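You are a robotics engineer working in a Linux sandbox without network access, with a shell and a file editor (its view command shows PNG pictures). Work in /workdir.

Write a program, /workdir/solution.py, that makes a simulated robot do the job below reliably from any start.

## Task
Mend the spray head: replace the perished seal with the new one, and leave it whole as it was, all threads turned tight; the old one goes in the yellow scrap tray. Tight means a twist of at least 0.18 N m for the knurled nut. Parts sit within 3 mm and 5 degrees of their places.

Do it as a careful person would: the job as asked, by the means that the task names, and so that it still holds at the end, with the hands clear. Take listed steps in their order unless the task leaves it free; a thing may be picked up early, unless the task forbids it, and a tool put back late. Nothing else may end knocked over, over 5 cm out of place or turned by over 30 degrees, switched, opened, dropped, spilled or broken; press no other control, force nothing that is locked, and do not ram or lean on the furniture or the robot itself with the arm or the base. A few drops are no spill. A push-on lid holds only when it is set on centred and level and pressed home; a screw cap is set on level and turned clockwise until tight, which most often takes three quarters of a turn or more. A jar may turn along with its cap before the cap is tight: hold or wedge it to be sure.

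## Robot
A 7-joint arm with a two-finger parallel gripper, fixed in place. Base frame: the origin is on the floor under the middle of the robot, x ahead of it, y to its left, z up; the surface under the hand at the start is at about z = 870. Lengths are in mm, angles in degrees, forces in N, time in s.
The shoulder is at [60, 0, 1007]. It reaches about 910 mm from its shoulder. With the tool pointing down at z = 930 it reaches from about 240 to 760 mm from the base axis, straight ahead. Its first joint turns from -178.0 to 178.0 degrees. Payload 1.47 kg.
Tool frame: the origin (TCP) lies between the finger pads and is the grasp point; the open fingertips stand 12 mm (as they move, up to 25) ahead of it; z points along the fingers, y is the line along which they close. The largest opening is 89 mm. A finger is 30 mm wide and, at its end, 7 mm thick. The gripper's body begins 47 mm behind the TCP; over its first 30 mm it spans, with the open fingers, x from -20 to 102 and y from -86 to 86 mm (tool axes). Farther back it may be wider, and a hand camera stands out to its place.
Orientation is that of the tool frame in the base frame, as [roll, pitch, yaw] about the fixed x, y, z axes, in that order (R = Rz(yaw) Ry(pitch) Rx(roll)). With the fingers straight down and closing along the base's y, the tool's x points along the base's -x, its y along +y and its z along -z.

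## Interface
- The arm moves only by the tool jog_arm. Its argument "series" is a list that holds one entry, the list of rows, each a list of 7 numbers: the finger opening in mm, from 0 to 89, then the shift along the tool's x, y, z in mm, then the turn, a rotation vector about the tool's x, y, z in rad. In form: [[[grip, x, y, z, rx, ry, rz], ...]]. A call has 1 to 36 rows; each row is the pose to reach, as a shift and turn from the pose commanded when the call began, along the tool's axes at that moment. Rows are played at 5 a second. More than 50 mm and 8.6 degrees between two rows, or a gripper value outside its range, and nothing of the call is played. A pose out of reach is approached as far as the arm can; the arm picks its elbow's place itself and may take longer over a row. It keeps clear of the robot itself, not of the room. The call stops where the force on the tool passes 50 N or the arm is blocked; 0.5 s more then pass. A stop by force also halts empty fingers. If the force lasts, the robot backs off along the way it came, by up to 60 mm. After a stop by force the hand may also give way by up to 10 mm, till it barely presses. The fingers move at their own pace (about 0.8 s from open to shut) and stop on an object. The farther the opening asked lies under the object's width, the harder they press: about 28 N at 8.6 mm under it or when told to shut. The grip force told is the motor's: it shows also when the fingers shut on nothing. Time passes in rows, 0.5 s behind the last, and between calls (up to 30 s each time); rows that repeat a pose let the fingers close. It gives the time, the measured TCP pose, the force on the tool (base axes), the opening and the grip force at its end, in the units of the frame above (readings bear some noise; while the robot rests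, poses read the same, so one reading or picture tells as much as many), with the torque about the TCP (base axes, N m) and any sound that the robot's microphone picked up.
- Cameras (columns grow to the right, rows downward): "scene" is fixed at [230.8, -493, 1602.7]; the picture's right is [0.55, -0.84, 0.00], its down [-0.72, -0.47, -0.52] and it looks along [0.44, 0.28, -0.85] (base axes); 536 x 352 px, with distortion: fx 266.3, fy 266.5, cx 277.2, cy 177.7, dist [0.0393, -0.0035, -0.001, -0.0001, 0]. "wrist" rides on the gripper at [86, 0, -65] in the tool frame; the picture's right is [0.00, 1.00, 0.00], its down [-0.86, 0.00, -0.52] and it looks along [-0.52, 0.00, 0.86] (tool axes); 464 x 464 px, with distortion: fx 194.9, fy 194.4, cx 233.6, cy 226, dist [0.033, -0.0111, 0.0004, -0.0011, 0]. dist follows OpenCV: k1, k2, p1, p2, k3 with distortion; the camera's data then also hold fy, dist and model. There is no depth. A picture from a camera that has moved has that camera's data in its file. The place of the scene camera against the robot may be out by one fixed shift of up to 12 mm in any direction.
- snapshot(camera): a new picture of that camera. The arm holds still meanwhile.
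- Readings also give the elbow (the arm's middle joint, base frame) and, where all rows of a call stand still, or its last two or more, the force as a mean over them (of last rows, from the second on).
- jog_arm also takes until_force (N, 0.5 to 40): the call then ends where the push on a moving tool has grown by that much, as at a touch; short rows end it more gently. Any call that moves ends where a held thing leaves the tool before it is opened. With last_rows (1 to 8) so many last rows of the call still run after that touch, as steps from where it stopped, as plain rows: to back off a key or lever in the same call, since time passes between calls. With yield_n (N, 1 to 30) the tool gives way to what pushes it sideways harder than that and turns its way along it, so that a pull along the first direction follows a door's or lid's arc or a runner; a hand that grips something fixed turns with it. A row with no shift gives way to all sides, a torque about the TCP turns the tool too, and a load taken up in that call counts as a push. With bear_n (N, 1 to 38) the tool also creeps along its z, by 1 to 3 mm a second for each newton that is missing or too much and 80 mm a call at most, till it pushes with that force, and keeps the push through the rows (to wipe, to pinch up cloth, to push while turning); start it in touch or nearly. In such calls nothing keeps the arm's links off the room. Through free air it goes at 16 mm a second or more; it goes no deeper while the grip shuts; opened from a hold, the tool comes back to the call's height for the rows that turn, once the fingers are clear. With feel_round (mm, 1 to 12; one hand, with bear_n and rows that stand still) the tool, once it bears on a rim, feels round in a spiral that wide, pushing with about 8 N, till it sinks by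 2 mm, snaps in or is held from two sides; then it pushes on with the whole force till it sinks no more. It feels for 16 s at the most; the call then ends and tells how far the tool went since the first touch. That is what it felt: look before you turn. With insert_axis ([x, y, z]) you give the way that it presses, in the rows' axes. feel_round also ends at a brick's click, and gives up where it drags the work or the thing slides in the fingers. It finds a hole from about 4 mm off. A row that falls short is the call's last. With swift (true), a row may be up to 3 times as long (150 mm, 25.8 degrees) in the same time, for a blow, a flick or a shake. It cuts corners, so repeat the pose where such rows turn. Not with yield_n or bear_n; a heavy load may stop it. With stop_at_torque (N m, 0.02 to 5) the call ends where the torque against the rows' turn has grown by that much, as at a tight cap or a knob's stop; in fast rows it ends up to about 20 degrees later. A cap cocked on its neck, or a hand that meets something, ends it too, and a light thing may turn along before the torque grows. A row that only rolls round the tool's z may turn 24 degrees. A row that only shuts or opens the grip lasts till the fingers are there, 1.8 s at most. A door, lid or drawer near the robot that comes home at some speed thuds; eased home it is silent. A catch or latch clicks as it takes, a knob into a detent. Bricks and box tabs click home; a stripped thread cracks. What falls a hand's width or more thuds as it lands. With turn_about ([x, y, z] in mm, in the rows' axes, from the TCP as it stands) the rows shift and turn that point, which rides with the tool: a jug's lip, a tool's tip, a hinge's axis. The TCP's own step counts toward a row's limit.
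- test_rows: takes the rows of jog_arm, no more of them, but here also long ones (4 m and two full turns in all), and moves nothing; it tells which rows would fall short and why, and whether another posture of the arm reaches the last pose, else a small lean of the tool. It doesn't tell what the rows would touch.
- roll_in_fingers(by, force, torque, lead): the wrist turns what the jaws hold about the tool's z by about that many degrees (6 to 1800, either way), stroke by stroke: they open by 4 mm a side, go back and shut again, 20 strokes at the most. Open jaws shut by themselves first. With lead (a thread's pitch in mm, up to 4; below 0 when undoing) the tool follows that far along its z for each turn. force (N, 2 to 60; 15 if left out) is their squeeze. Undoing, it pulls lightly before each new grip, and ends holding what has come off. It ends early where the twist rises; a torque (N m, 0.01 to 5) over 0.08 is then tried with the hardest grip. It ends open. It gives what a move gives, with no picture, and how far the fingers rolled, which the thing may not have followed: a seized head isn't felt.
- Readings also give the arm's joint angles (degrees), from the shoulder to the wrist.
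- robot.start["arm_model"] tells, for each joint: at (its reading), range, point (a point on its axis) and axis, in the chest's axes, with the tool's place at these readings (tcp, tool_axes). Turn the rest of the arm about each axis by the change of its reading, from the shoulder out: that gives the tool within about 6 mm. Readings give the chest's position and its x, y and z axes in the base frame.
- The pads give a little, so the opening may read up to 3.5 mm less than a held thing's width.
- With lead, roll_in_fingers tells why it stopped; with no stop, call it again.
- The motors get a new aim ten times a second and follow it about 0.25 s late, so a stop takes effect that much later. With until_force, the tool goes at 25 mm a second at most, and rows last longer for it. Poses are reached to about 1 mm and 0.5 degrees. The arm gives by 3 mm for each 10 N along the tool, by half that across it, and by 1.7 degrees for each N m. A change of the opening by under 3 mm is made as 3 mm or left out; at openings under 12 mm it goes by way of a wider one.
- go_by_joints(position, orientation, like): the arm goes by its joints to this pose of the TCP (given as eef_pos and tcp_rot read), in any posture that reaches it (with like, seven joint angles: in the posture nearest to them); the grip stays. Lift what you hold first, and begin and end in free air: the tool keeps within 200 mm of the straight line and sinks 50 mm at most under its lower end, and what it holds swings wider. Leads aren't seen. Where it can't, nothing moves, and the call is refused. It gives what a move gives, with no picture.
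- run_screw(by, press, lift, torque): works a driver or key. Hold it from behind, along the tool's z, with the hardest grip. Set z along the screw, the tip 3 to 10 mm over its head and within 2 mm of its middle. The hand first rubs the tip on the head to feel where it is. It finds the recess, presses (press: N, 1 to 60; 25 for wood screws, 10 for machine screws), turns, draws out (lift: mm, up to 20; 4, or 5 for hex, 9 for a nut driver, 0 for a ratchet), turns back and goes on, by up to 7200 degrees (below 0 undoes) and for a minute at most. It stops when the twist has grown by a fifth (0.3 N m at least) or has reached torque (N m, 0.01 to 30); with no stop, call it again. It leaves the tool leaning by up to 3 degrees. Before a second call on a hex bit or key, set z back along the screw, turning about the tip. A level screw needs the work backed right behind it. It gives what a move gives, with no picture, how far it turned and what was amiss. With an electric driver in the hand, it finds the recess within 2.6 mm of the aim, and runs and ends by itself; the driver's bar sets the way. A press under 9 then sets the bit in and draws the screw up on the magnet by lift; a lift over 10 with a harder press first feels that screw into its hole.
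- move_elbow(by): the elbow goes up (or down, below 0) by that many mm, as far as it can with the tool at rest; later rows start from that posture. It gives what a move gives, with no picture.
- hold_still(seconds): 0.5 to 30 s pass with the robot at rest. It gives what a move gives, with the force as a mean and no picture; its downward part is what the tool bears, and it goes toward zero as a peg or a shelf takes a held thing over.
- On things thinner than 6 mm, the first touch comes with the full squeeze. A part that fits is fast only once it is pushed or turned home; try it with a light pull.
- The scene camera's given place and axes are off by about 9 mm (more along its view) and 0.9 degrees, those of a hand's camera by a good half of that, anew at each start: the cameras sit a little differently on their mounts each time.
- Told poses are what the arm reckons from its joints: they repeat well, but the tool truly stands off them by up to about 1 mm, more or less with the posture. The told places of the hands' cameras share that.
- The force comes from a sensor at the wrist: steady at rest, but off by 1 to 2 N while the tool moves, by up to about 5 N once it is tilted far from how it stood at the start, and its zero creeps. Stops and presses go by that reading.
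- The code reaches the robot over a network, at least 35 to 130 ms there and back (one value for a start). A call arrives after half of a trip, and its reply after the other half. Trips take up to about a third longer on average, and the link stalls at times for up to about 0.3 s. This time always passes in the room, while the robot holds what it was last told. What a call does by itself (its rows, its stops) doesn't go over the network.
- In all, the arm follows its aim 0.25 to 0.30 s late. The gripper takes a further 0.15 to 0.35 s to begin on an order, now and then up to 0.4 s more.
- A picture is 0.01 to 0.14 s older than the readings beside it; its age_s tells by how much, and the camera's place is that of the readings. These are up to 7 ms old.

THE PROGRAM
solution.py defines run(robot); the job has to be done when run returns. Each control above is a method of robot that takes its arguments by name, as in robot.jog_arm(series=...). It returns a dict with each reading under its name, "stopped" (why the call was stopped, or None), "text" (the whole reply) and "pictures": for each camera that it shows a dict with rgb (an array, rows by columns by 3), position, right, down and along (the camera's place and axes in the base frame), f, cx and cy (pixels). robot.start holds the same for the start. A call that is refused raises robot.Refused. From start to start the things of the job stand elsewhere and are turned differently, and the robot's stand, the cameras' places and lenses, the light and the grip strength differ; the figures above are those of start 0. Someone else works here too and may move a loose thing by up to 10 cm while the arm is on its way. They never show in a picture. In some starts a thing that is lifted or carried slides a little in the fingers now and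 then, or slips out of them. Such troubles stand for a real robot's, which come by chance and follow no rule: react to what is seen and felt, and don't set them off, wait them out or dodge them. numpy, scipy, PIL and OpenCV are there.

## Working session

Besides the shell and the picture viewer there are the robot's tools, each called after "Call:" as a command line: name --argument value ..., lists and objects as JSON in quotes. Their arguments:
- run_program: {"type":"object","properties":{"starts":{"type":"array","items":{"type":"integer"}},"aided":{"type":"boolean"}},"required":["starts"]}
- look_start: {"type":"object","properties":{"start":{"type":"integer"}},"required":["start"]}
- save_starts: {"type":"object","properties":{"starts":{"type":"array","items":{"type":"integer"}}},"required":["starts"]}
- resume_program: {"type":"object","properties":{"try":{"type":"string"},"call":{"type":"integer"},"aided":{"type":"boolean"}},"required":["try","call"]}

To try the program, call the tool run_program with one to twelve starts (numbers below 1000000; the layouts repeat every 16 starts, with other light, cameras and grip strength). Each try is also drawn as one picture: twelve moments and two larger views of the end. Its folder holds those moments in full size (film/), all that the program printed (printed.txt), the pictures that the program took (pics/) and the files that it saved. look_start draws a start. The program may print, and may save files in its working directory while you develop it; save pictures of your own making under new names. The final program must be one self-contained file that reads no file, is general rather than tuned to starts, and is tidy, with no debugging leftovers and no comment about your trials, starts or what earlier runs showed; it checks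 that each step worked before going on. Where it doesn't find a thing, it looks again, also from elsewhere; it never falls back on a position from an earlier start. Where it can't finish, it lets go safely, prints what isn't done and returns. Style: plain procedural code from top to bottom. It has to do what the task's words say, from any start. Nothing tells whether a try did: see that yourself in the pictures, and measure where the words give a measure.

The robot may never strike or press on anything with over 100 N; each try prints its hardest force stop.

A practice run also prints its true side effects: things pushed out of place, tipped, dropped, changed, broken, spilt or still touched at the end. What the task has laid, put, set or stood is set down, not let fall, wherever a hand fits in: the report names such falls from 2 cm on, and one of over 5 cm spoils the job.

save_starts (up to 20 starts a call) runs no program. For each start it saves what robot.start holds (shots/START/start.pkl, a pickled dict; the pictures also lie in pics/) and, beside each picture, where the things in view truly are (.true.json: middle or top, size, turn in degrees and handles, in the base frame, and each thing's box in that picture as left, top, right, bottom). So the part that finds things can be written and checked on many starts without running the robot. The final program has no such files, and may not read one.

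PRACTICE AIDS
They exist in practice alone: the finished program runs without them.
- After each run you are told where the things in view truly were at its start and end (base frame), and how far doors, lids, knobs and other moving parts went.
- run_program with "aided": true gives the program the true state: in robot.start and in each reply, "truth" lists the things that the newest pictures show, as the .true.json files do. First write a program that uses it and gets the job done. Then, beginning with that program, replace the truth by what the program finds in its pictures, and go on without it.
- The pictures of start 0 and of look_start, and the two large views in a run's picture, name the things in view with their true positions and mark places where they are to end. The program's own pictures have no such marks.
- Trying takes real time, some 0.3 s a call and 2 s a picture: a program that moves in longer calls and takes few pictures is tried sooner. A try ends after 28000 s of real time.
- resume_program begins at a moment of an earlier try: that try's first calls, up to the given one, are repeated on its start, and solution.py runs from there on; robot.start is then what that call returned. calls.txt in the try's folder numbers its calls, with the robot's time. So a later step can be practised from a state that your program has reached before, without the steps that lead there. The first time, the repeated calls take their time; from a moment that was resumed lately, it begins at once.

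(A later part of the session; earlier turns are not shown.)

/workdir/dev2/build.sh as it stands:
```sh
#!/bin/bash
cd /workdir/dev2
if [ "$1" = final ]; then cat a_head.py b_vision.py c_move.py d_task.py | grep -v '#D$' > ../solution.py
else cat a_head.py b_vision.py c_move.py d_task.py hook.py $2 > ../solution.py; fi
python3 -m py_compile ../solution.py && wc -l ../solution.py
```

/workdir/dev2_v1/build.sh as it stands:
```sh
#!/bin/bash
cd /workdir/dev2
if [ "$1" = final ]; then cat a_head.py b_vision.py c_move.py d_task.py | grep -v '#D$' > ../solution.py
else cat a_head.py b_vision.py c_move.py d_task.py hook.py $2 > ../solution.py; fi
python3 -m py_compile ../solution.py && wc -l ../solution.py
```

```bash
cd /workdir; sed -n 1,420p dev2/d_task.py
```

```text
# ---------------------------------------------------------------- finding things

def note_head(top, axes):
    S.head, S.head_axes = at_height(top, S.table), axes
    mark('base', top, S.table + BASE_TOP, (50, 42), yaw=bearing(axes[:, 0]))
    mark('lever', top, S.table + 55, radius=52)
    mark('stack', top, S.table + (NUT_TOP + THREAD if 'nut' in S.stack else STUD_TOP), radius=30)
    for name in S.stack:
        S.tops[name] = seated(name)


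def note_tray(top, axes):
    S.tray = top
    mark('tray', top, top[2], (47, 29.5), 8, bearing(axes[:, 0]), wall=4.5)


def note_part(name, top):
    S.tops[name] = top
    mark(name, top, top[2], radius=THINGS[name].radius)


def seated(name):
    """The middle of a part's top when it sits on the head."""
    return S.head + (THINGS[name].seat + THINGS[name].height) * UP


def spot(view, name, height, least):
    """A coloured thing anywhere in the view, height over the table: top and axes, or None."""
    found = []
    for near in colour_patches(view, THINGS[name].colour, S.table + height):
        if apart(near, SHOULDER) < 900:
            score, top, axes = match(view, name, near, 40 if THINGS[name].radius > 30 else 15)
            if name == 'base' and 'ring' in S.stack:
                score = min(score, match(view, 'ring', top + RING_OVER_BASE * UP, 8)[0] + 0.05)
            found.append((score, top, axes))
    score, top, axes = max(found, key=lambda f: f[0], default=(0, None, None))
    note('spot', name, score, top)  #D
    if score < least:
        return None
    if name == 'base':
        crosswise = match(view, name, top, 20, [bearing(axes[:, 1])])[1:]
        top, axes = max((top, axes), crosswise, key=lambda pose: refine(view, name, *pose, rise=12)[2])
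    return refine(view, name, top, axes)[:2]


def overview(azimuth, radius=290, height=300):
    """A picture of the bench from well back, the hand at this azimuth from the shoulder."""
    if S.place[2] < S.table + height - 20:
        glide(at_height(S.place + 80 * S.out * ('cabinet' in S.solids), S.table + height))
    place = at_height(SHOULDER + radius * compass(azimuth), S.table + height)
    if glide(place, (azimuth + 360 - 158 * S.side, 30)):
        raise GiveUp('the hand met something while looking round')
    return look()


def survey():
    """Finds the head, the new seal, the tray and the cabinet from afar."""
    views, found = [], {}
    wanted = {'base': (BASE_TOP, 0.38), 'new seal': (PEG_SEAT + 8, 0.42), 'tray': (BOARD + 18, 0.5)}

    def take(azimuth, **how):
        views.append(overview(azimuth, **how))
        for name, (height, least) in wanted.items():
            seen = spot(views[-1], name, height, least)
            if seen:
                found[name] = seen

    for azimuth in (-20, 20, -60, 60, -100, 100):
        take(azimuth)
        if 'base' in found:
            break
    else:
        raise GiveUp('the spray head was not found')
    note_head(*found['base'])
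    middle = bearing(S.head - SHOULDER)
    lift_elbow()
    take(middle + 22)
    take(middle - 26)
    take(middle, radius=330, height=320)
    for aside in (-45, 45, -10, 10):
        if len(found) < len(wanted) or not find_cabinet(views):
            take(middle + aside, radius=310 - aside / 2)
    if len(found) < len(wanted):
        raise GiveUp(f'not found: {", ".join(sorted(set(wanted) - set(found)))}')
    note_head(*found['base'])
    note_tray(*found['tray'])
    note_part('new seal', found['new seal'][0])
    S.peg, S.overviews = S.tops['new seal'], views
    map_bench(views)


def map_bench(views):
    """Notes the cabinet over the bench, and closes off what lies beyond the board's far end."""
    cabinet = find_cabinet(views)
    if cabinet:
        S.out, knob = cabinet
        yaw, lowest = bearing(S.out), S.table + KNOB_ROWS[0]
        mark('cabinet', knob - 224 * S.out, 2000, (200, 900), yaw=yaw, z_foot=lowest - 36)
        for k in range(-3, 4):
            mark(f'knobs {k}', knob + k * KNOB_PITCH * compass(yaw + 90) - 12 * S.out, 2000, (14, 14), yaw=yaw,
                 z_foot=lowest - 13)
        note('cabinet', yaw, dbg.cab, 'head n', (S.head - knob) @ S.out, 'seal n', (S.peg - knob) @ S.out)  #D
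    elif 'cabinet' not in S.solids:
        S.out = compass(bearing(SHOULDER - S.head))
    along = np.cross(UP, S.out)
    along *= np.sign((S.head - S.peg) @ along)
    mark('beyond', S.peg + 500 * along, S.table + 270, (200, 200), yaw=bearing(along))


def over_head(stance, gap, clear=16):
    """The TCP place that keeps the fingertips clear by so much over the tight nut."""
    corner = tool_axes(stance)[:, 2] * fingertip(gap) - 15 * np.sin(np.radians(stance[1])) * UP
    return S.head + (NUT_TOP + clear) * UP - corner


def pick_side():
    """Winds the wrist to that side of its end stop on which the camera can face away from the cabinet."""
    azimuth = bearing(S.head - SHOULDER)
    skew = (bearing(S.out) - bearing((S.head + S.peg) / 2 - SHOULDER)) % 360 - 180
    if skew * S.side < -6:
        place = at_height(SHOULDER + 290 * compass(azimuth), S.table + 300)
        glide(place, (azimuth + 360 - 150 * S.side, 0), 44)
        S.side = -S.side
        if glide(place, (azimuth + 360 - 150 * S.side, 0)):
            raise GiveUp('the hand met something while turning round')


def touch_nut():
    """The height of the nut's top, felt with the shut fingers."""
    task = (lambda s: [over_head(s, 0), over_head(s, 0, 0)], 44, ('stack',))
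    stance = plan_move(task, task)
    corner = np.array([15.0 * (stance[1] > 0), 0, fingertip(0)])
    aside = 8 * compass(stance[0]) * (stance[1] > 0)
    place = S.head + NUT_TOP * UP - tool_axes(stance) @ corner + aside
    travel(place + 16 * UP, stance, 0)
    if not glide(place + 4 * UP, pace=2, until_force=3) and not glide(place - 8 * UP, pace=0.8, until_force=3):
        raise Retry('the nut was not felt')
    place, axes = measured()
    height = (place + axes @ corner)[2]
    rise(16)
    glide(S.place, gap=44)
    return height


def head_edges(view):
    """The edges of the head's base and of its ring in a view, each fitted on its own."""
    near, eye = S.head + BASE_TOP * UP, camera(view)[0]
    yaws = bearing(S.head_axes[:, 0]) + np.arange(-6, 7, 3)
    tries = [match(view, 'base', eye + scale * (near - eye), 16, yaws) for scale in (0.92, 0.96, 1, 1.04, 1.08)]
    top, axes, _ = refine(view, 'base', *max(tries, key=lambda found: found[0])[1:], rise=8)
    ring = refine(view, 'ring', match(view, 'ring', top + RING_OVER_BASE * UP, 8)[1], axes, rise=3)[0]
    edges = [find_edges(view, 'base', top, axes, 1.5),
             find_edges(view, 'ring', ring - RING_OVER_BASE * UP, axes, 1.5, RING_OVER_BASE)]
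    note('head_edges', top, np.array([e.agree for e in edges]))  #D
    if min(e.agree for e in edges) < 0.4:
        raise Retry('the spray head has moved')
    return edges


def calibrate():
    """Learns how the camera sits on the hand, and the head's exact place and height."""
    edges = []

    def fit_head(view, rise):
        edges.extend(head_edges(view))
        before = S.mount
        top, axes = solve(edges, at_height(S.head, S.table + BASE_TOP), S.head_axes, rise, mount=True)
        agree = [find_edges(e.view, 'ring', top, axes, 1.5, RING_OVER_BASE).agree for e in edges]
        note('calibrate', top, np.array(agree[::2]), S.mount)  #D
        if min(agree) < 0.4:
            S.mount = before
            raise Retry('the spray head has moved')
        note_head(top, axes)

    facing_out = sorted(headings(S.head), key=astray)
    travel(S.head + 130 * S.out + 170 * UP, (facing_out[0], 30), 60)
    lift_elbow()
    front = look()
    seen = spot(front, 'base', BASE_TOP, 0.38)
    if not seen:
        survey()
        raise Retry('the spray head has moved')
    note_head(*seen)
    fit_head(front, 1)
    fan = sorted(h for h in facing_out if astray(h) < 90)
    for heading in np.linspace(fan[0], fan[-1], 3)[::S.side]:
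        travel(S.head + 45 * S.out + 25 * compass(heading) + 150 * UP, (heading, 12), 60)
        fit_head(look(), 1)
    lift_elbow()
    map_bench(S.overviews + [front])
    height = touch_nut()
    if abs(height - S.table - NUT_TOP) > 8:
        raise Retry('the nut is not felt where it is seen')
    S.table = height - NUT_TOP
    note_head(S.head, S.head_axes)
    fit_head(look(), 0)
    map_bench(S.overviews + [front])
    seen = spot(front, 'tray', BOARD + 18, 0.45)
    if seen:
        note_tray(*seen)
    seen = spot(front, 'new seal', PEG_SEAT + 8, 0.42)
    if seen:
        note_part('new seal', seen[0])


def see_head(view):
    """Updates the head's place from its red base; False if it is not where it was."""
    yaw = bearing(S.head_axes[:, 0])
    score, top, axes = match(view, 'base', S.head + BASE_TOP * UP, 12, yaw + np.arange(-12, 13, 3))
    top, axes, agree = refine(view, 'base', top, axes, reaches=(3, 2, 1.5))
    note('head', score, agree, top - S.head, bearing(axes[:, 0]) - yaw)  #D
    if score < 0.33 or agree < 0.4:
        return False
    note_head(top, axes)
    return True


def vantage_points(near):
    """Moves the camera to one place after another over the bench, the nearest first; yields the views."""
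    along = np.cross(UP, S.out)
    middle = (S.head + S.peg) / 2
    points = [near + 40 * S.out] + sorted((middle + a * along + b * S.out for a in (-130, 0, 130)
                                           for b in (50, 150, 250)), key=lambda p: apart(p, near))
    for point in points:
        place = at_height(point, S.table + NUT_TOP + 55)
        options = [(room(place, (h, 8), 70 if not S.held else S.gap), h) for h in headings(place)[:16]]
        free, heading = max(options, key=lambda option: min(option[0], 15))
        if free > 5:
            travel(place, (heading, 8), None if S.held else 70)
            yield look(), at_height(place + 10 * compass(heading), S.table)


def find_head():
    for view, _ in vantage_points(S.head + 40 * S.out):
        for height in (BASE_TOP, BASE_TOP - BOARD):
            seen = spot(view, 'base', height, 0.38)
            if seen:
                return note_head(*seen)
    raise GiveUp('the spray head is lost')


def find_tray():
    for view, _ in vantage_points(S.tray + 30 * S.out):
        seen = spot(view, 'tray', BOARD + 18, 0.45)
        if seen:
            return note_tray(*seen)
    raise GiveUp('the scrap tray is lost')


def see_part(view, name, near, reach):
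    """The middle of a part's top, within reach of near and at its height, or None."""
    score, top, axes = match(view, name, near, reach)
    top, axes, agree = refine(view, name, top, axes, reaches=(2, 1.5, 1.5))
    note('part', name, score, agree, top - near)  #D
    return top if score > 0.4 and agree > (0.25 if name == 'old seal' else 0.55) else None


def find_part(name):
    """Searches the bench for a part that is not where it was left."""
    S.solids.pop(name, None)
    for view, middle in vantage_points(S.tops[name]):
        tries = [match(view, name, middle + (foot + THINGS[name].height) * UP, 100)
                 for foot in (0, BOARD, TRAY_FLOOR, PEG_SEAT, BASE_TOP)]
        top = see_part(view, name, max(tries, key=lambda found: found[0])[1], 3)
        if top is not None:
            S.lost.discard(name)
            return note_part(name, top)
    raise GiveUp(f'the {name} is lost')


# ---------------------------------------------------------------- handling parts

def grip_of(name):
    """How a part is taken where it lies now. The ring is soft off the head, so there it is taken by its wall."""
    part = THINGS[name]
    if name == 'ring' and name not in S.stack:
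        return RING_WALL
    width = 2 * part.radius
    return SimpleNamespace(offset=0, width=width, open=width + 11, squeeze=part.squeeze, release=width + 8,
                           tips=part.tips, short=0)


def grip_place(name, top, stance, grip):
    """The TCP place for holding a part whose top is at top; a leaning finger grips near its low corner."""
    shift, tips = 0, grip.tips
    if grip is not RING_WALL:
        shift = min(stance[1], 6)
        tips += max((15 - shift) * np.sin(np.radians(stance[1])) - 0.7, 0)
    return (top + (tips - THINGS[name].height) * UP
            - tool_axes(stance) @ [shift, -grip.offset, fingertip(grip.width)])


def headroom(name, top, on_head):
    """How far a part has to be lifted from there to be carried off."""
    foot = top[2] - THINGS[name].height - S.table
    return max((STUD_TOP + 6 if on_head else BOARD + 24) - foot, 20)


def task_at(name, top, grip, on_head):
    def places(stance):
        low = grip_place(name, top, stance, grip)
        return [low, low + headroom(name, top, on_head) * UP]

    return places, grip.open, ('stack', 'lever', name) if on_head else (name,)


def held_top():
    place, axes = measured()
    return place + axes @ S.hold


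def carry_place(top):
    """The TCP place that brings the top of the held part to top."""
    return top - tool_axes(S.stance) @ S.hold


def pick(name, target):
    """Looks at a part from close by, grips it and lifts it. target gives the task that follows."""
    if name in S.lost:
        find_part(name)
    grip, on_head = grip_of(name), name in S.stack
    for _ in range(5):
        top = S.tops[name]
        here = task_at(name, top, grip, on_head)
        stance = plan_move(here, target(name, grip))
        hover = here[0](stance)[1]
        travel(hover, stance, grip.open)
        view = look()
        if on_head:
            if not see_head(view):
                find_head()
                continue
        else:
            seen = see_part(view, name, top, 20)
            if seen is None:
                find_part(name)
                continue
            note_part(name, seen)
        if apart(top, S.tops[name]) < 5:
            break
    else:
        raise Retry(f'the {name} does not stay in its place')
    top = S.tops[name]
    low = grip_place(name, top, stance, grip)
    if apart(low, S.place) > 1:
        glide(at_height(low, S.place[2]))
    if glide(low, pace=4, until_force=4):
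        rise(hover[2] - S.place[2])
        raise Retry(f'the fingers met something at the {name}')
    set_gap(grip.squeeze)
    if not grip.width - 2.5 < S.reading['finger_gap'] < grip.width + 2 or not gripping():
        set_gap(grip.open)
        rise(hover[2] - S.place[2])
        raise Retry(f'the {name} was not caught')
    place, axes = measured()
    S.held, S.grip, S.hold = name, grip, axes.T @ (top - place)
    S.hold[1] = -grip.offset
    S.stack.discard(name)
    S.solids.pop(name, None)
    if glide(at_height(S.place, hover[2]), pace=4.5, until_force=5):
        glide(low, pace=3)
        let_go()
        if on_head:
            S.stack.add(name)
        raise Retry(f'the {name} does not come away')
    note_head(S.head, S.head_axes)


def let_go(gap=None):
    name, top = S.held, held_top()
    S.held = None
    set_gap(gap or S.grip.release)
    return name, top


def see_held(view):
    """Measures how the part lies in the fingers."""
    name, near = S.held, held_top()
    score, top, axes = match(view, name, near, 8)
    top, axes, agree = refine(view, name, top, axes, reaches=(2, 1.5, 1.5))
    free, leaning, free_agree = refine(view, name, top, axes, 3, 5, reaches=(2, 1.5, 1.5))
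    place, hand = measured()
    note('held', name, score, agree, hand.T @ (top - near), 'free', free_agree, hand.T @ (free - near), np.degrees(hand.T @ leaning[:, 2])[:2])  #D
    if score > 0.3 and agree > 0.45 and name != 'old seal':
        S.hold = hand.T @ (top - place)


def lower_onto(top, slack=4):
    """Lowers the held part toward top until it touches; returns how far above top it ended."""
    gentle = 0.7 if 'seal' in S.held else 1.0
    goal = carry_place(top)
    if S.place[2] - goal[2] < 5 or not glide(goal + 3 * UP, pace=4, until_force=3):
        glide(goal - slack * UP, pace=gentle, until_force=3)
    return held_top()[2] - top[2]


def free_spot(name):
    """The top of a part as it would stand on the best bare spot of the bench before the board."""
    along = np.cross(UP, S.out)
    middle = at_height((S.head + S.peg) / 2, S.table)
    middle += S.out * ((S.peg - middle) @ S.out)
    points = np.array([middle + a * along + b * S.out for a in range(-200, 201, 20) for b in (160, 180, 200, 220, 240)])
    options = []
    for point, clear in zip(points, distances(points + 2 * UP)):
        if clear > 58 and apart(point, SHOULDER) > 270:
            options.append((apart(point, S.head) + 2000 * max(clutter(point) - 0.02, 0), tuple(point)))
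    if not options:
        raise GiveUp(f'there is no free spot for the {name}')
    return np.array(min(options)[1]) + THINGS[name].height * UP


def clutter(point):
    """The sharpest edge about this point of the bench, as the overview that shows the least has it."""
    key = tuple(np.round(point[:2] / 10))
    if key not in S.clutter:
        sharpest = []
        for view in S.overviews:
            if plan(view, 'open', point, 18, 2.5).min() > 0:
                shade = cv2.GaussianBlur(np.log(plan(view, 'level', point, 18, 2.5)), (0, 0), 1)
```

```bash
cd /workdir; sed -n '421,$p' dev2/d_task.py; cat dev2/hook.py
```

```text
                sharpest.append(np.hypot(*np.gradient(shade)).max())
        S.clutter[key] = min(sharpest, default=0.05)
    return S.clutter[key]


def at_spot(name, grip):
    return task_at(name, free_spot(name), grip, False)


def at_tray(name, grip):
    places, _, skip = task_at(name, S.tray - 6 * UP, grip, False)
    return places, 37.5, skip


def at_head(name, grip):
    return task_at(name, seated(name), grip, True)


def carry(task, top, on_head):
    """Brings the held part over top, ready to be lowered."""
    stance = best_stance(task, S.stance[1])[1]
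    travel(top + headroom(S.held, top, on_head) * UP - tool_axes(stance) @ S.hold, stance)


def park():
    """Stands the held part on the bench."""
    name = S.held
    top = free_spot(name)
    carry(at_spot(name, S.grip), top, False)
    see_held(look())  #D
    off = lower_onto(top)
    note('parked off', off)  #D
    note_part(*let_go())
    rise(headroom(name, top, False))
    seen = see_part(look(), name, S.tops[name], 12)
    if seen is None:
        S.lost.add(name)
        find_part(name)
    else:
        note_part(name, seen)


def scrap():
    """Lays the held seal in the scrap tray."""
    name = S.held
    for _ in range(4):
        aim = S.tray
        carry(at_tray(name, S.grip), aim - 6 * UP, False)
        view = look()
        top, axes, agree = refine(view, 'tray', *match(view, 'tray', aim, 15)[1:])
        note('tray', agree, top - S.tray)  #D
        if agree < 0.45:
            find_tray()
        else:
            note_tray(top, axes)
            if apart(aim, top) < 6:
                break
    else:
        raise Retry('the scrap tray does not stay in its place')
    glide(at_height(carry_place(S.tray), S.place[2]))
    off = lower_onto(S.tray - 6 * UP, 10)
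    note('scrapped off', off)  #D
    S.tops[name] = let_go(37.5)[1]
    rise(28)
    seen = see_part(look(), name, S.tops[name], 15)
    if seen is None or apart(seen, S.tray) > 35:
        S.lost.add(name)
        raise Retry('the old seal is not in the tray')


def find_way_in(name):
    """Dabs the held part down round the head's axis until it slides on."""
    part = THINGS[name]
    grid = np.dstack(np.meshgrid(np.arange(-3.5, 3.6, 0.25), np.arange(-3.5, 3.6, 0.25), [0.0]))
    grid = grid.reshape(29, 29, 3)
    chance = np.exp(-(grid ** 2).sum(-1) / (2 * 0.9 ** 2))
    mouth = S.head + (part.entry + part.height) * UP
    drift = np.zeros(3)
    for _ in range(16):
        offset = grid.reshape(-1, 3)[cv2.GaussianBlur(chance, (0, 0), 1.5).argmax()]
        for _ in range(3):
            glide(carry_place(mouth + offset - drift + 2.5 * UP), pace=4, until_force=4)
            miss = at_height(held_top() - mouth - offset, 0)
            drift += 0.7 * miss
            if np.linalg.norm(miss) < 0.35:
                break
        glide(carry_place(mouth + offset - drift - 4 * UP), pace=0.7, until_force=3)
        ended = held_top() - mouth
        note('dab', name, offset, ended, drift)  #D
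        if ended[2] < -2.5:
            return True
        chance *= 1 - 0.85 * np.exp(-(((grid - at_height(ended, 0)) ** 2).sum(-1) / 0.7 ** 2) ** 2)
    return False


def fit():
    """Puts the held part on the head."""
    name = S.held
    for _ in range(4):
        aim = seated(name)
        carry(at_head(name, S.grip), aim, True)
        view = look()
        if not see_head(view):
            find_head()
        elif apart(aim, S.head) < 5:
            break
    else:
        raise Retry('the spray head does not stay in its place')
    see_held(view)
    hover = S.place[2]
    if not find_way_in(name) or not slide_home(name):
        rise(hover - S.place[2])
        raise Retry(f'the {name} does not go on')
    let_go()
    S.stack.add(name)
    rise(hover - S.place[2])
    view = look()
    if not see_head(view):
        find_head()
    elif name != 'nut':
        seen = see_part(view, name, seated(name), 8)
        if seen is None or apart(seen, S.head) > 2.2:
            raise GiveUp(f'the {name} does not sit in its place')


def slide_home(name):
    """Lowers the part that has found its way in; tells whether it went all the way."""
    height = seated(name)[2] + S.grip.short
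    for _ in range(4):
        off = lower_onto(at_height(held_top(), height), 0 if S.grip.short else 4)
        note('fitted off', name, off)  #D
        if off < 1.5:
            return True
    return False


def shift(name, target, deliver):
    """Picks a part and delivers it, as often as it takes."""
    stage(name, deliver.__name__)  #D
    for _ in range(6):
        try:
            if S.held:
                park()
            pick(name, target)
            return deliver()
        except Retry as trouble:
            print(f'{trouble}; trying again')
    raise GiveUp(f'the {name} could not be put in its place')


# ---------------------------------------------------------------- the nut

def nut_place(stance, press=0.0):
    """The TCP place that holds the nut, wherever it stands on its thread."""
    return grip_place('nut', S.head + (NUT_TOP - press) * UP, stance, grip_of('nut'))


def swing(gap, heading, press, pace):
    """Steps that turn the hand about the head's axis, from its stance to this heading."""
    first, lean = stance_now()[0], S.stance[1]
    count = int(abs(heading - first) / (min(pace, 8) if lean else pace)) + 1
    S.stance = np.array([heading, lean])
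    return [(gap, nut_place((h, lean), press), tool_axes((h, lean))) for h in np.linspace(first, heading, count + 1)]


def reach_nut():
    """Lowers the open fingers round the nut; returns the headings between which they can turn it."""
    for _ in range(4):
        aim = S.head
        low, high, lean = widest_swing(lambda s: [nut_place(s), nut_place(s, -25)], 36)
        note('swing', low, high, lean)  #D
        if high - low < 12:
            raise GiveUp('there is no room to turn the nut')
        stance = (min(low, high, key=astray), lean)
        travel(nut_place(stance, -25), stance, 36)
        if not see_head(look()):
            find_head()
        elif apart(aim, S.head) < 5:
            glide(nut_place(stance, -25))
            if not glide(nut_place(stance), pace=4, until_force=4):
                return low, high
            glide(nut_place(stance, -25))
    raise Retry('the fingers do not get round the nut')


def leave_nut():
    set_gap(36)
    rise(25)


def regrip(heading):
    """Lets go of the nut and grips it anew at this heading."""
    steps = [(34, S.place, S.axes)] + swing(34, heading, 0, 23)
    jog(steps + [steps[-1], (THINGS['nut'].squeeze, *steps[-1][1:])])
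    if not 24 < S.reading['finger_gap'] < 29:
        leave_nut()
        raise Retry('the nut is not between the fingers')


def unscrew():
    """Undoes the nut until a light pull finds it free."""
    low, high = reach_nut()
    while S.undone < THREAD + 4:
        regrip(low)
        jog(swing(S.gap, high, 0, 23))
        S.undone += (high - low) / 360
        if S.undone > THREAD + 0.1:
            held_back = glide(S.place + 3 * UP, pace=0.6, until_force=2.5)
            glide(nut_place(S.stance), pace=1.5)
            if not held_back:
                S.undone = THREAD
                return leave_nut()
    leave_nut()
    raise GiveUp('the nut does not come off')


def screw_down():
    """Runs the nut down its thread, the last part in short steps, until it is tight."""
    low, high = reach_nut()
    regrip(high)
    while S.reading['wrist_torque'][2] < TIGHT:
        if S.undone < -4:
            leave_nut()
            raise GiveUp('the nut does not get tight')
        if S.stance[0] - low < 2:
            regrip(high)
        heading = S.stance[0]
        if S.undone > (heading - low) / 360 + 0.1:
            jog(swing(S.gap, low, 1.2, 23), stop_at_torque=TIGHT)
        else:
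            jog(swing(S.gap, max(heading - 8, low), 2, 8))
        S.stance[0] = stance_now()[0]
        S.undone -= (heading - S.stance[0]) / 360
    note('tight', S.undone, S.reading['wrist_torque'])  #D
    leave_nut()
    if abs(touch_nut() - S.table - NUT_TOP) > 1.5:
        raise GiveUp('the nut is tight but stands too high')


# ---------------------------------------------------------------- the job

def persist(step):
    stage(step.__name__)  #D
    for _ in range(5):
        try:
            return step()
        except Retry as trouble:
            print(f'{trouble}; trying again')
    raise GiveUp(f'{step.__name__} kept failing')


def withdraw():
    """Sets down whatever is held and takes the hand away from the work."""
    if S.held:
        glide(at_height(S.place, S.table + fingertip(S.gap)), pace=2, until_force=3)
        let_go()
    elif S.gap < 30:
        set_gap(36)
    glide(S.place + 20 * UP - 20 * S.axes[:, 2], pace=5, until_force=8)
    glide(at_height(S.place + 110 * S.out, max(S.place[2], S.table + 190)))


def run(robot):
    vars(S).clear()
    S.robot, S.reading = robot, robot.start
    S.place, S.axes = measured()
    S.stance, S.gap = stance_now(), 89
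    S.side = 1 if robot.start['joint angles'][6] > 0 else -1
    S.mount, S.table, S.out = np.zeros(6), 870.0, compass(180)
    S.solids, S.tops, S.clutter, S.lost, S.held, S.undone = {}, {}, {}, set(), None, 0.0
    S.stack = {'old seal', 'disc', 'plate', 'ring', 'nut'}
    try:
        persist(survey)
        pick_side()
        persist(calibrate)
        persist(unscrew)
        for name in ('nut', 'ring', 'plate', 'disc'):
            shift(name, at_spot, park)
        shift('old seal', at_tray, scrap)
        for name in ('new seal', 'disc', 'plate', 'ring', 'nut'):
            shift(name, at_head, fit)
        persist(screw_down)
        print('The spray head is mended.')
    except (GiveUp, Retry, robot.Refused) as trouble:
        print(f'Not done: {trouble}.')
    withdraw()


# ---- dev only
import pickle as _pk, traceback as _tb, time as _tm
np.set_printoptions(suppress=True, precision=2, linewidth=220)
dbg = SimpleNamespace(n=0, calls=0, log=None, truth=None, seen={})
def note(*a):
    print(*[round(float(x), 2) if isinstance(x, (float, np.floating)) else x for x in a], file=dbg.log, flush=True)
def keep(picture):
    dbg.n += 1; dbg.calls += 1
    d = dict(picture); d.update(eef_pos=S.reading['eef_pos'], tcp_rot=S.reading['tcp_rot'], gap=S.reading['finger_gap'], mount=S.mount, table=S.table, truth=dbg.truth)
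    _pk.dump(d, open(f'x_{dbg.n}.pkl', 'wb')); note(f'#{dbg.calls} pic', dbg.n)
    for t in dbg.truth or []:
        if t['name'] in ('spray head','knurled nut','guard ring','spray plate','swirl disc','perished seal','new seal','scrap tray','repair board','steel parts dish'):
            k = (*t['centre'], t['yaw'], t['tilt']); o = dbg.seen.get(t['name'])
            if o is None or max(abs(a - b) for a, b in zip(k, o)) > 1.5: note('      TRUE', t['name'], k); dbg.seen[t['name']] = k
_STD = ('t','eef_pos','tcp_rot','ft_force','wrist_torque','finger_gap','grip_force','stopped','text','pictures','truth','joint angles','elbow','chest position','chest axes','mean force',"joints allow a turn about the tool's z of")
def trace(rows, options, err):
    r = S.reading; dbg.calls += 1
    note(f'  #{dbg.calls}', r['t'], len(rows), 'g%.0f' % rows[-1][0], ''.join(f'{k[0]}{v}' for k, v in options.items()), r['eef_pos'], 'e', (S.axes @ err[:3]).round(1), np.degrees(err[3:]).round(1), 'F', r['ft_force'], 'T', r['wrist_torque'][2], 'g', r['finger_gap'], r['grip_force'], 'J', [round(j) for j in r['joint angles']], (r['stopped'] or '')[:70], {k: v for k, v in r.items() if k not in _STD and not k.startswith('stopped in')} or '')
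def stage(*a):
    note('=====', *a, 'after call', dbg.calls)
    d = {k: v for k, v in vars(S).items() if k not in ('robot', 'reading', 'overviews')}
    _pk.dump(d, open(f'ck_{dbg.calls}.pkl', 'wb'))
    if a[0] == 'unscrew':
        _pk.dump([SimpleNamespace(**{**vars(v), 'rgb': None, 'maps': {k: v.maps[k] for k in ('open', 'level')}}) for v in S.overviews], open('ck_views.pkl', 'wb'))
def restore(robot, run_dir, call):
    vars(S).clear(); vars(S).update(_pk.load(open(f'/workdir/runs/{run_dir}/ck_{call}.pkl', 'rb')))
    S.overviews = _pk.load(open(f'/workdir/runs/{run_dir}/ck_views.pkl', 'rb'))
    S.robot, S.reading = robot, robot.start; dbg.calls = call
class _Spy:
    def __init__(s, r): s.r = r
    def __getattr__(s, k): return getattr(s.r, k)
    def snapshot(s, **k):
        r = s.r.snapshot(**k); dbg.truth = r.get('truth'); return r
_run = run
def run(robot):
    dbg.log = open('log.txt', 'w'); t0 = _tm.time()
    try:
        _run(_Spy(robot))
    except Exception:
        note(_tb.format_exc()); print(_tb.format_exc()[-700:])
    print('t', S.reading['t'], 'real', round(_tm.time() - t0), 'cpu', round(_tm.process_time()))
_print = print
def print(*a, **k):
    _print(*a, **k)
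    if 'file' not in k and dbg.log: _print('>>>', *a, file=dbg.log, flush=True)
```

```bash
cd /workdir; cat dev2/b_vision.py; dev2/build.sh dev
```

```text
# ---------------------------------------------------------------- seeing

def look():
    """Takes a picture with the hand camera and sorts it into colour maps."""
    picture = S.robot.snapshot(camera='wrist')['pictures']['wrist']
    keep(picture)  #D
    rgb = np.asarray(picture['rgb'], np.float32)
    pixels = rgb.reshape(-1, 3)
    bright = pixels.max(1)
    grey = pixels[(bright > 40) & (bright < 235) & (pixels.min(1) > 0.65 * bright)]
    if len(grey):
        rgb = rgb / np.median(grey / grey.mean(1, keepdims=True), 0)
    r, g, b = cv2.split(cv2.GaussianBlur(rgb, (0, 0), 0.6))
    level = np.maximum(np.maximum(r, g), b) + 20
    maps = {'red': r - np.maximum(g, b), 'green': g - np.maximum(r, b), 'blue': b - np.maximum(r, g),
            'yellow': np.minimum(r, g) - b, 'dark': -level,
            'brown': 200 * (r - np.maximum(g, b)) / level, 'level': level}
    view = SimpleNamespace(
        maps=maps, eye=np.array(picture['position'], float), dist=np.array(picture['dist'], float),
        axes=np.c_[picture['right'], picture['down'], picture['along']],
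        lens=np.array([[picture['f'], 0, picture['cx']], [0, picture['fy'], picture['cy']], [0, 0, 1]]))
    view.rgb = picture['rgb']  #D
    maps['open'] = open_sight(view)
    return view


def camera(view, mount=None):
    """Place and axes of the camera, corrected by how it truly sits on its mount."""
    mount = S.mount if mount is None else mount
    return view.eye + view.axes @ mount[:3], view.axes @ turn(mount[3:])


def project(view, points, mount=None):
    eye, axes = camera(view, mount)
    q = (points - eye) @ axes
    x, y = np.moveaxis(q[..., :2] / np.maximum(q[..., 2:], 1), -1, 0)
    r2 = np.minimum(x * x + y * y, 3.5)
    k1, k2, p1, p2, k3 = view.dist
    s = 1 + r2 * (k1 + r2 * (k2 + r2 * k3))
    bent = np.stack([x * s + 2 * p1 * x * y + p2 * (r2 + 2 * x * x),
                     y * s + 2 * p2 * x * y + p1 * (r2 + 2 * y * y)], -1)
    return bent * np.diag(view.lens)[:2] + view.lens[:2, 2]


def sight_line(view, pixel):
    eye, axes = camera(view)
    ray = axes @ np.r_[cv2.undistortPoints(np.array([[pixel]], float), view.lens, view.dist).ravel(), 1]
    return eye, ray / np.linalg.norm(ray)


def sample(view, name, pixels):
    mode = 'constant' if name == 'open' else 'nearest'
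    return map_coordinates(view.maps[name], [pixels[..., 1], pixels[..., 0]], order=1, mode=mode)


def open_sight(view):
    """1 where the picture shows the room, 0 where it shows the hand itself."""
    place, axes = measured()
    y, z = S.reading['finger_gap'] / 2, fingertip(S.reading['finger_gap'])
    links = ((15, [(y - 0.5, z), (y + 8, z), (y - 0.5, z - 14), (y + 8, z - 14)]),
             (15, [(y - 0.5, z - 13), (y + 14, z - 13), (y - 0.5, z - 45), (y + 14, z - 45)]),
             (16, [(y, z - 42), (y + 21, z - 42), (17, -55), (y + 42, -55)]))
    mask = np.zeros(view.maps['level'].shape, np.float32)
    mask[3:int(0.8 * len(mask)), 3:-3] = 1
    for side, (half, corners) in product((1, -1), links):
        points = np.array([[x, side * a, b] for x in (-half, half) for a, b in corners])
        cv2.fillConvexPoly(mask, cv2.convexHull(project(view, place + points @ axes.T).astype(np.int32)), 0)
    return mask


def outline(view, name, top, axes):
    """The edges of a thing that this view would show: points and tangents in the base frame."""
    shape = THINGS[name]
    flat = np.array([1, 1, 0])
    points, normals = shape.edges[:, :3] * flat, shape.edges[:, 2:] * flat
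    eye = (camera(view)[0] - top) @ axes
    facing = ((eye - points) * normals).sum(1) > 0
    points[:, 2] -= facing * shape.edges[:, 4]
    tangents = np.cross(UP, normals)
    graze = np.cross(tangents, eye - points)
    graze /= np.linalg.norm(graze, axis=1, keepdims=True)
    points += shape.rounding * (graze - normals + np.where(facing, 1, -1)[:, None] * UP)
    sharp = ~(facing & (shape.edges[:, 4] < 0))
    return top + points[sharp] @ axes.T, tangents[sharp] @ axes.T


def plan(view, name, centre, half, step=1.0):
    """A colour map as seen from straight above, on the level square about centre."""
    x, y = np.meshgrid(np.arange(-half, half + 1) * step, np.arange(-half, half + 1) * step)
    return sample(view, name, project(view, centre + np.stack([x, y, 0 * x], -1)))


def match(view, name, near, reach, yaws=None):
    """The best upright match of a thing's edges within reach of near: score, top, axes."""
    shape = THINGS[name]
    half = int(reach + shape.radius + 60)
    blur = 0.6 if shape.colour == 'dark' else 1.2
    gy, gx = np.gradient(cv2.GaussianBlur(plan(view, shape.colour, near, half), (0, 0), blur))
    weight = plan(view, 'open', near, half) / (np.hypot(gx, gy) + 0.025 * plan(view, 'level', near, half))
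    gx, gy = gx * weight, gy * weight
    eye = camera(view)[0]
    cell = min(int(reach), 20)
    cells = np.arange(-int((reach - 1) // (2 * cell)), int((reach - 1) // (2 * cell)) + 1) * 2 * cell
    best = (-1.0, near, np.eye(3))
    for dx, dy, yaw in product(cells, cells, shape.yaws if yaws is None else yaws):
        centre, axes = near + [dx, dy, 0], turn([0, 0, yaw])
        points, tangents = outline(view, name, centre, axes)
        spots = (eye + (points - eye) * (near[2] - eye[2]) / (points[:, 2:] - eye[2]) - near)[:, :2]
        corners = np.clip(np.rint(spots).astype(int) + half - cell, 0, 2 * (half - cell))
        score = np.zeros((2 * cell + 1, 2 * cell + 1), np.float32)
        for (i, j), (tx, ty, _) in zip(corners, tangents):
            window = np.s_[j:j + 2 * cell + 1, i:i + 2 * cell + 1]
            score += tx * gy[window] - ty * gx[window]
        j, i = np.unravel_index(score.argmax(), score.shape)
        if score[j, i] / len(points) > best[0]:
            best = (score[j, i] / len(points), centre + [i - cell, j - cell, 0], axes)
    return best


def find_edges(view, name, top, axes, reach, over=0):
    """Pairs a thing's expected edge points with the sharpest edge within reach pixels across them.

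    The thing stands over top by over; the points are given from top, in its axes.
    """
    points, tangents = outline(view, name, top + over * axes[:, 2], axes)
    pixels = project(view, points)
    along = project(view, points + tangents) - pixels
    across = np.c_[-along[:, 1], along[:, 0]] / np.linalg.norm(along, axis=1, keepdims=True)
    steps = np.arange(-reach - 1, reach + 1.01, 0.25)
    profile = sample(view, THINGS[name].colour, pixels[:, None] + steps[:, None] * across[:, None])
    fall = -4 * gaussian_filter1d(profile, 2.0, axis=1, order=1, mode='nearest')
    k = fall[:, 3:-3].argmax(1) + 3
    before, peak, after = (fall[np.arange(len(k)), k + d] for d in (-1, 0, 1))
    shift = steps[k] + 0.125 * (before - after) / np.minimum(before - 2 * peak + after, -1e-6)
    shown = sample(view, 'open', pixels) > 0.99
    found = shown & (peak > np.maximum(before, after)) & (peak > 0.025 * sample(view, 'level', pixels))
    return SimpleNamespace(view=view, points=(points[found] - top) @ axes, across=across[found],
                           pixels=(pixels + shift[:, None] * across)[found],
                           agree=(found & (abs(shift) < 0.8)).sum() / max(shown.sum(), len(shown) / 2))


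def solve(edges, top, axes, rise=0.0, tilt=0.0, mount=False):
    """The pose that fits the found edges best; with mount, the camera's seat on the hand is fitted along.

    rise and tilt tell by about how much the height and the lean may differ from those given.
    """
    spread = np.r_[50, 50, rise, tilt, tilt, 20, np.array([6, 6, 6, 0.6, 0.6, 0.6]) * mount]
    free = spread > 0

    def unpack(values):
        change = np.zeros(12)
        change[free] = values
        return top + change[:3], turn(change[3:6]) @ axes, S.mount + change[6:]

    def misfit(values):
        place, turned, seat = unpack(values)
        errors = [((project(e.view, place + e.points @ turned.T, seat) - e.pixels) * e.across).sum(1) for e in edges]
        return np.r_[0.4 * np.arcsinh(np.concatenate(errors) / 0.4),
                     0.6 * (values + np.r_[np.zeros(6), S.mount][free]) / spread[free]]

    top, axes, S.mount = unpack(least_squares(misfit, np.zeros(free.sum()), max_nfev=40, ftol=1e-4).x)
    return top, axes


def refine(view, name, top, axes, rise=0.0, tilt=0.0, reaches=(4, 2.5, 1.5, 1.5)):
    """Fits a thing to its edges in the view: top, axes and the share of its edges that agree."""
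    for reach in reaches:
        top, axes = solve([find_edges(view, name, top, axes, reach)], top, axes, rise, tilt)
    return top, axes, find_edges(view, name, top, axes, 1.5).agree


def colour_patches(view, colour, z):
    """Where the larger patches of a colour would lie if they were at height z."""
    mask = (view.maps[colour] > 0.25 * view.maps['level']) & (view.maps['open'] > 0)
    count, _, stats, centres = cv2.connectedComponentsWithStats(mask.astype(np.uint8))
    places = []
    for i in sorted(range(1, count), key=lambda k: -stats[k, 4])[:6]:
        eye, ray = sight_line(view, centres[i])
        if stats[i, 4] > 25 and ray[2] < -0.2:
            places.append(eye + ray * (z - eye[2]) / ray[2])
    return places


def dark_discs(view):
    """Sight lines to round dark spots on a light ground, with their angular radius."""
    grey = view.maps['level'] - 20
    ground = cv2.morphologyEx(grey, cv2.MORPH_CLOSE, np.ones((41, 41), np.uint8))
    depth = cv2.distanceTransform(cv2.resize(((grey < 0.42 * ground) & (ground > 50)).astype(np.uint8), None,
                                             fx=2, fy=2), cv2.DIST_L2, 5) / 2
    count, labels = cv2.connectedComponents((depth > 2.2).astype(np.uint8))
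    discs = []
    for i in range(1, count):
        rows, columns = np.nonzero(labels == i)
        inner = depth[rows, columns]
        core = inner > 0.75 * inner.max()
        pixel = np.array([columns[core].mean(), rows[core].mean()]) / 2 - 0.25
        if len(rows) < 36 * inner.max() ** 2 and sample(view, 'open', pixel[None])[0] > 0.99:
            eye, ray = sight_line(view, pixel)
            discs.append((eye, ray, inner.max() / view.lens[0, 0] * (ray @ camera(view)[1][:, 2])))
    return discs


def find_cabinet(views):
    """The wall cabinet, as the upright plane on which the dark discs form its grid of knobs.

    Returns the direction in which it faces and the foot of one column of knobs, or None.
    """
    discs = [disc for view in views for disc in dark_discs(view)]
    if len(discs) < 8:
        return None
    eyes, rays, sizes = map(np.array, zip(*discs))
    depths = np.arange(-60.0, 260.0, 2.0)
    best = (12, None)
    for angle in bearing(SHOULDER - S.head) + np.arange(-75, 76):
        out, along = compass(angle), compass(angle + 90)
        ranges = ((S.head - eyes) @ out - depths[:, None]) / np.minimum(rays @ out, -0.01)
        points = eyes - S.head + ranges[..., None] * rays
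        weights = np.exp(-(abs(points[..., 2:] - KNOB_ROWS).min(-1) / 12) ** 2) * (abs(ranges * sizes - 12) < 4)
        phase = np.angle((weights * np.exp(2j * np.pi * (points @ along) / KNOB_PITCH)).sum(1))
        column = phase * KNOB_PITCH / (2 * np.pi)
        aside = (points @ along - column[:, None] + KNOB_PITCH / 2) % KNOB_PITCH - KNOB_PITCH / 2
        scores = (weights * np.exp(-(aside / 12) ** 2)).sum(1)
        k = scores.argmax()
        if scores[k] > best[0]:
            best = (scores[k], (out, S.head - depths[k] * out + column[k] * along))
    dbg.cab = best[0]  #D
    return best[1]
1296 ../solution.py
```

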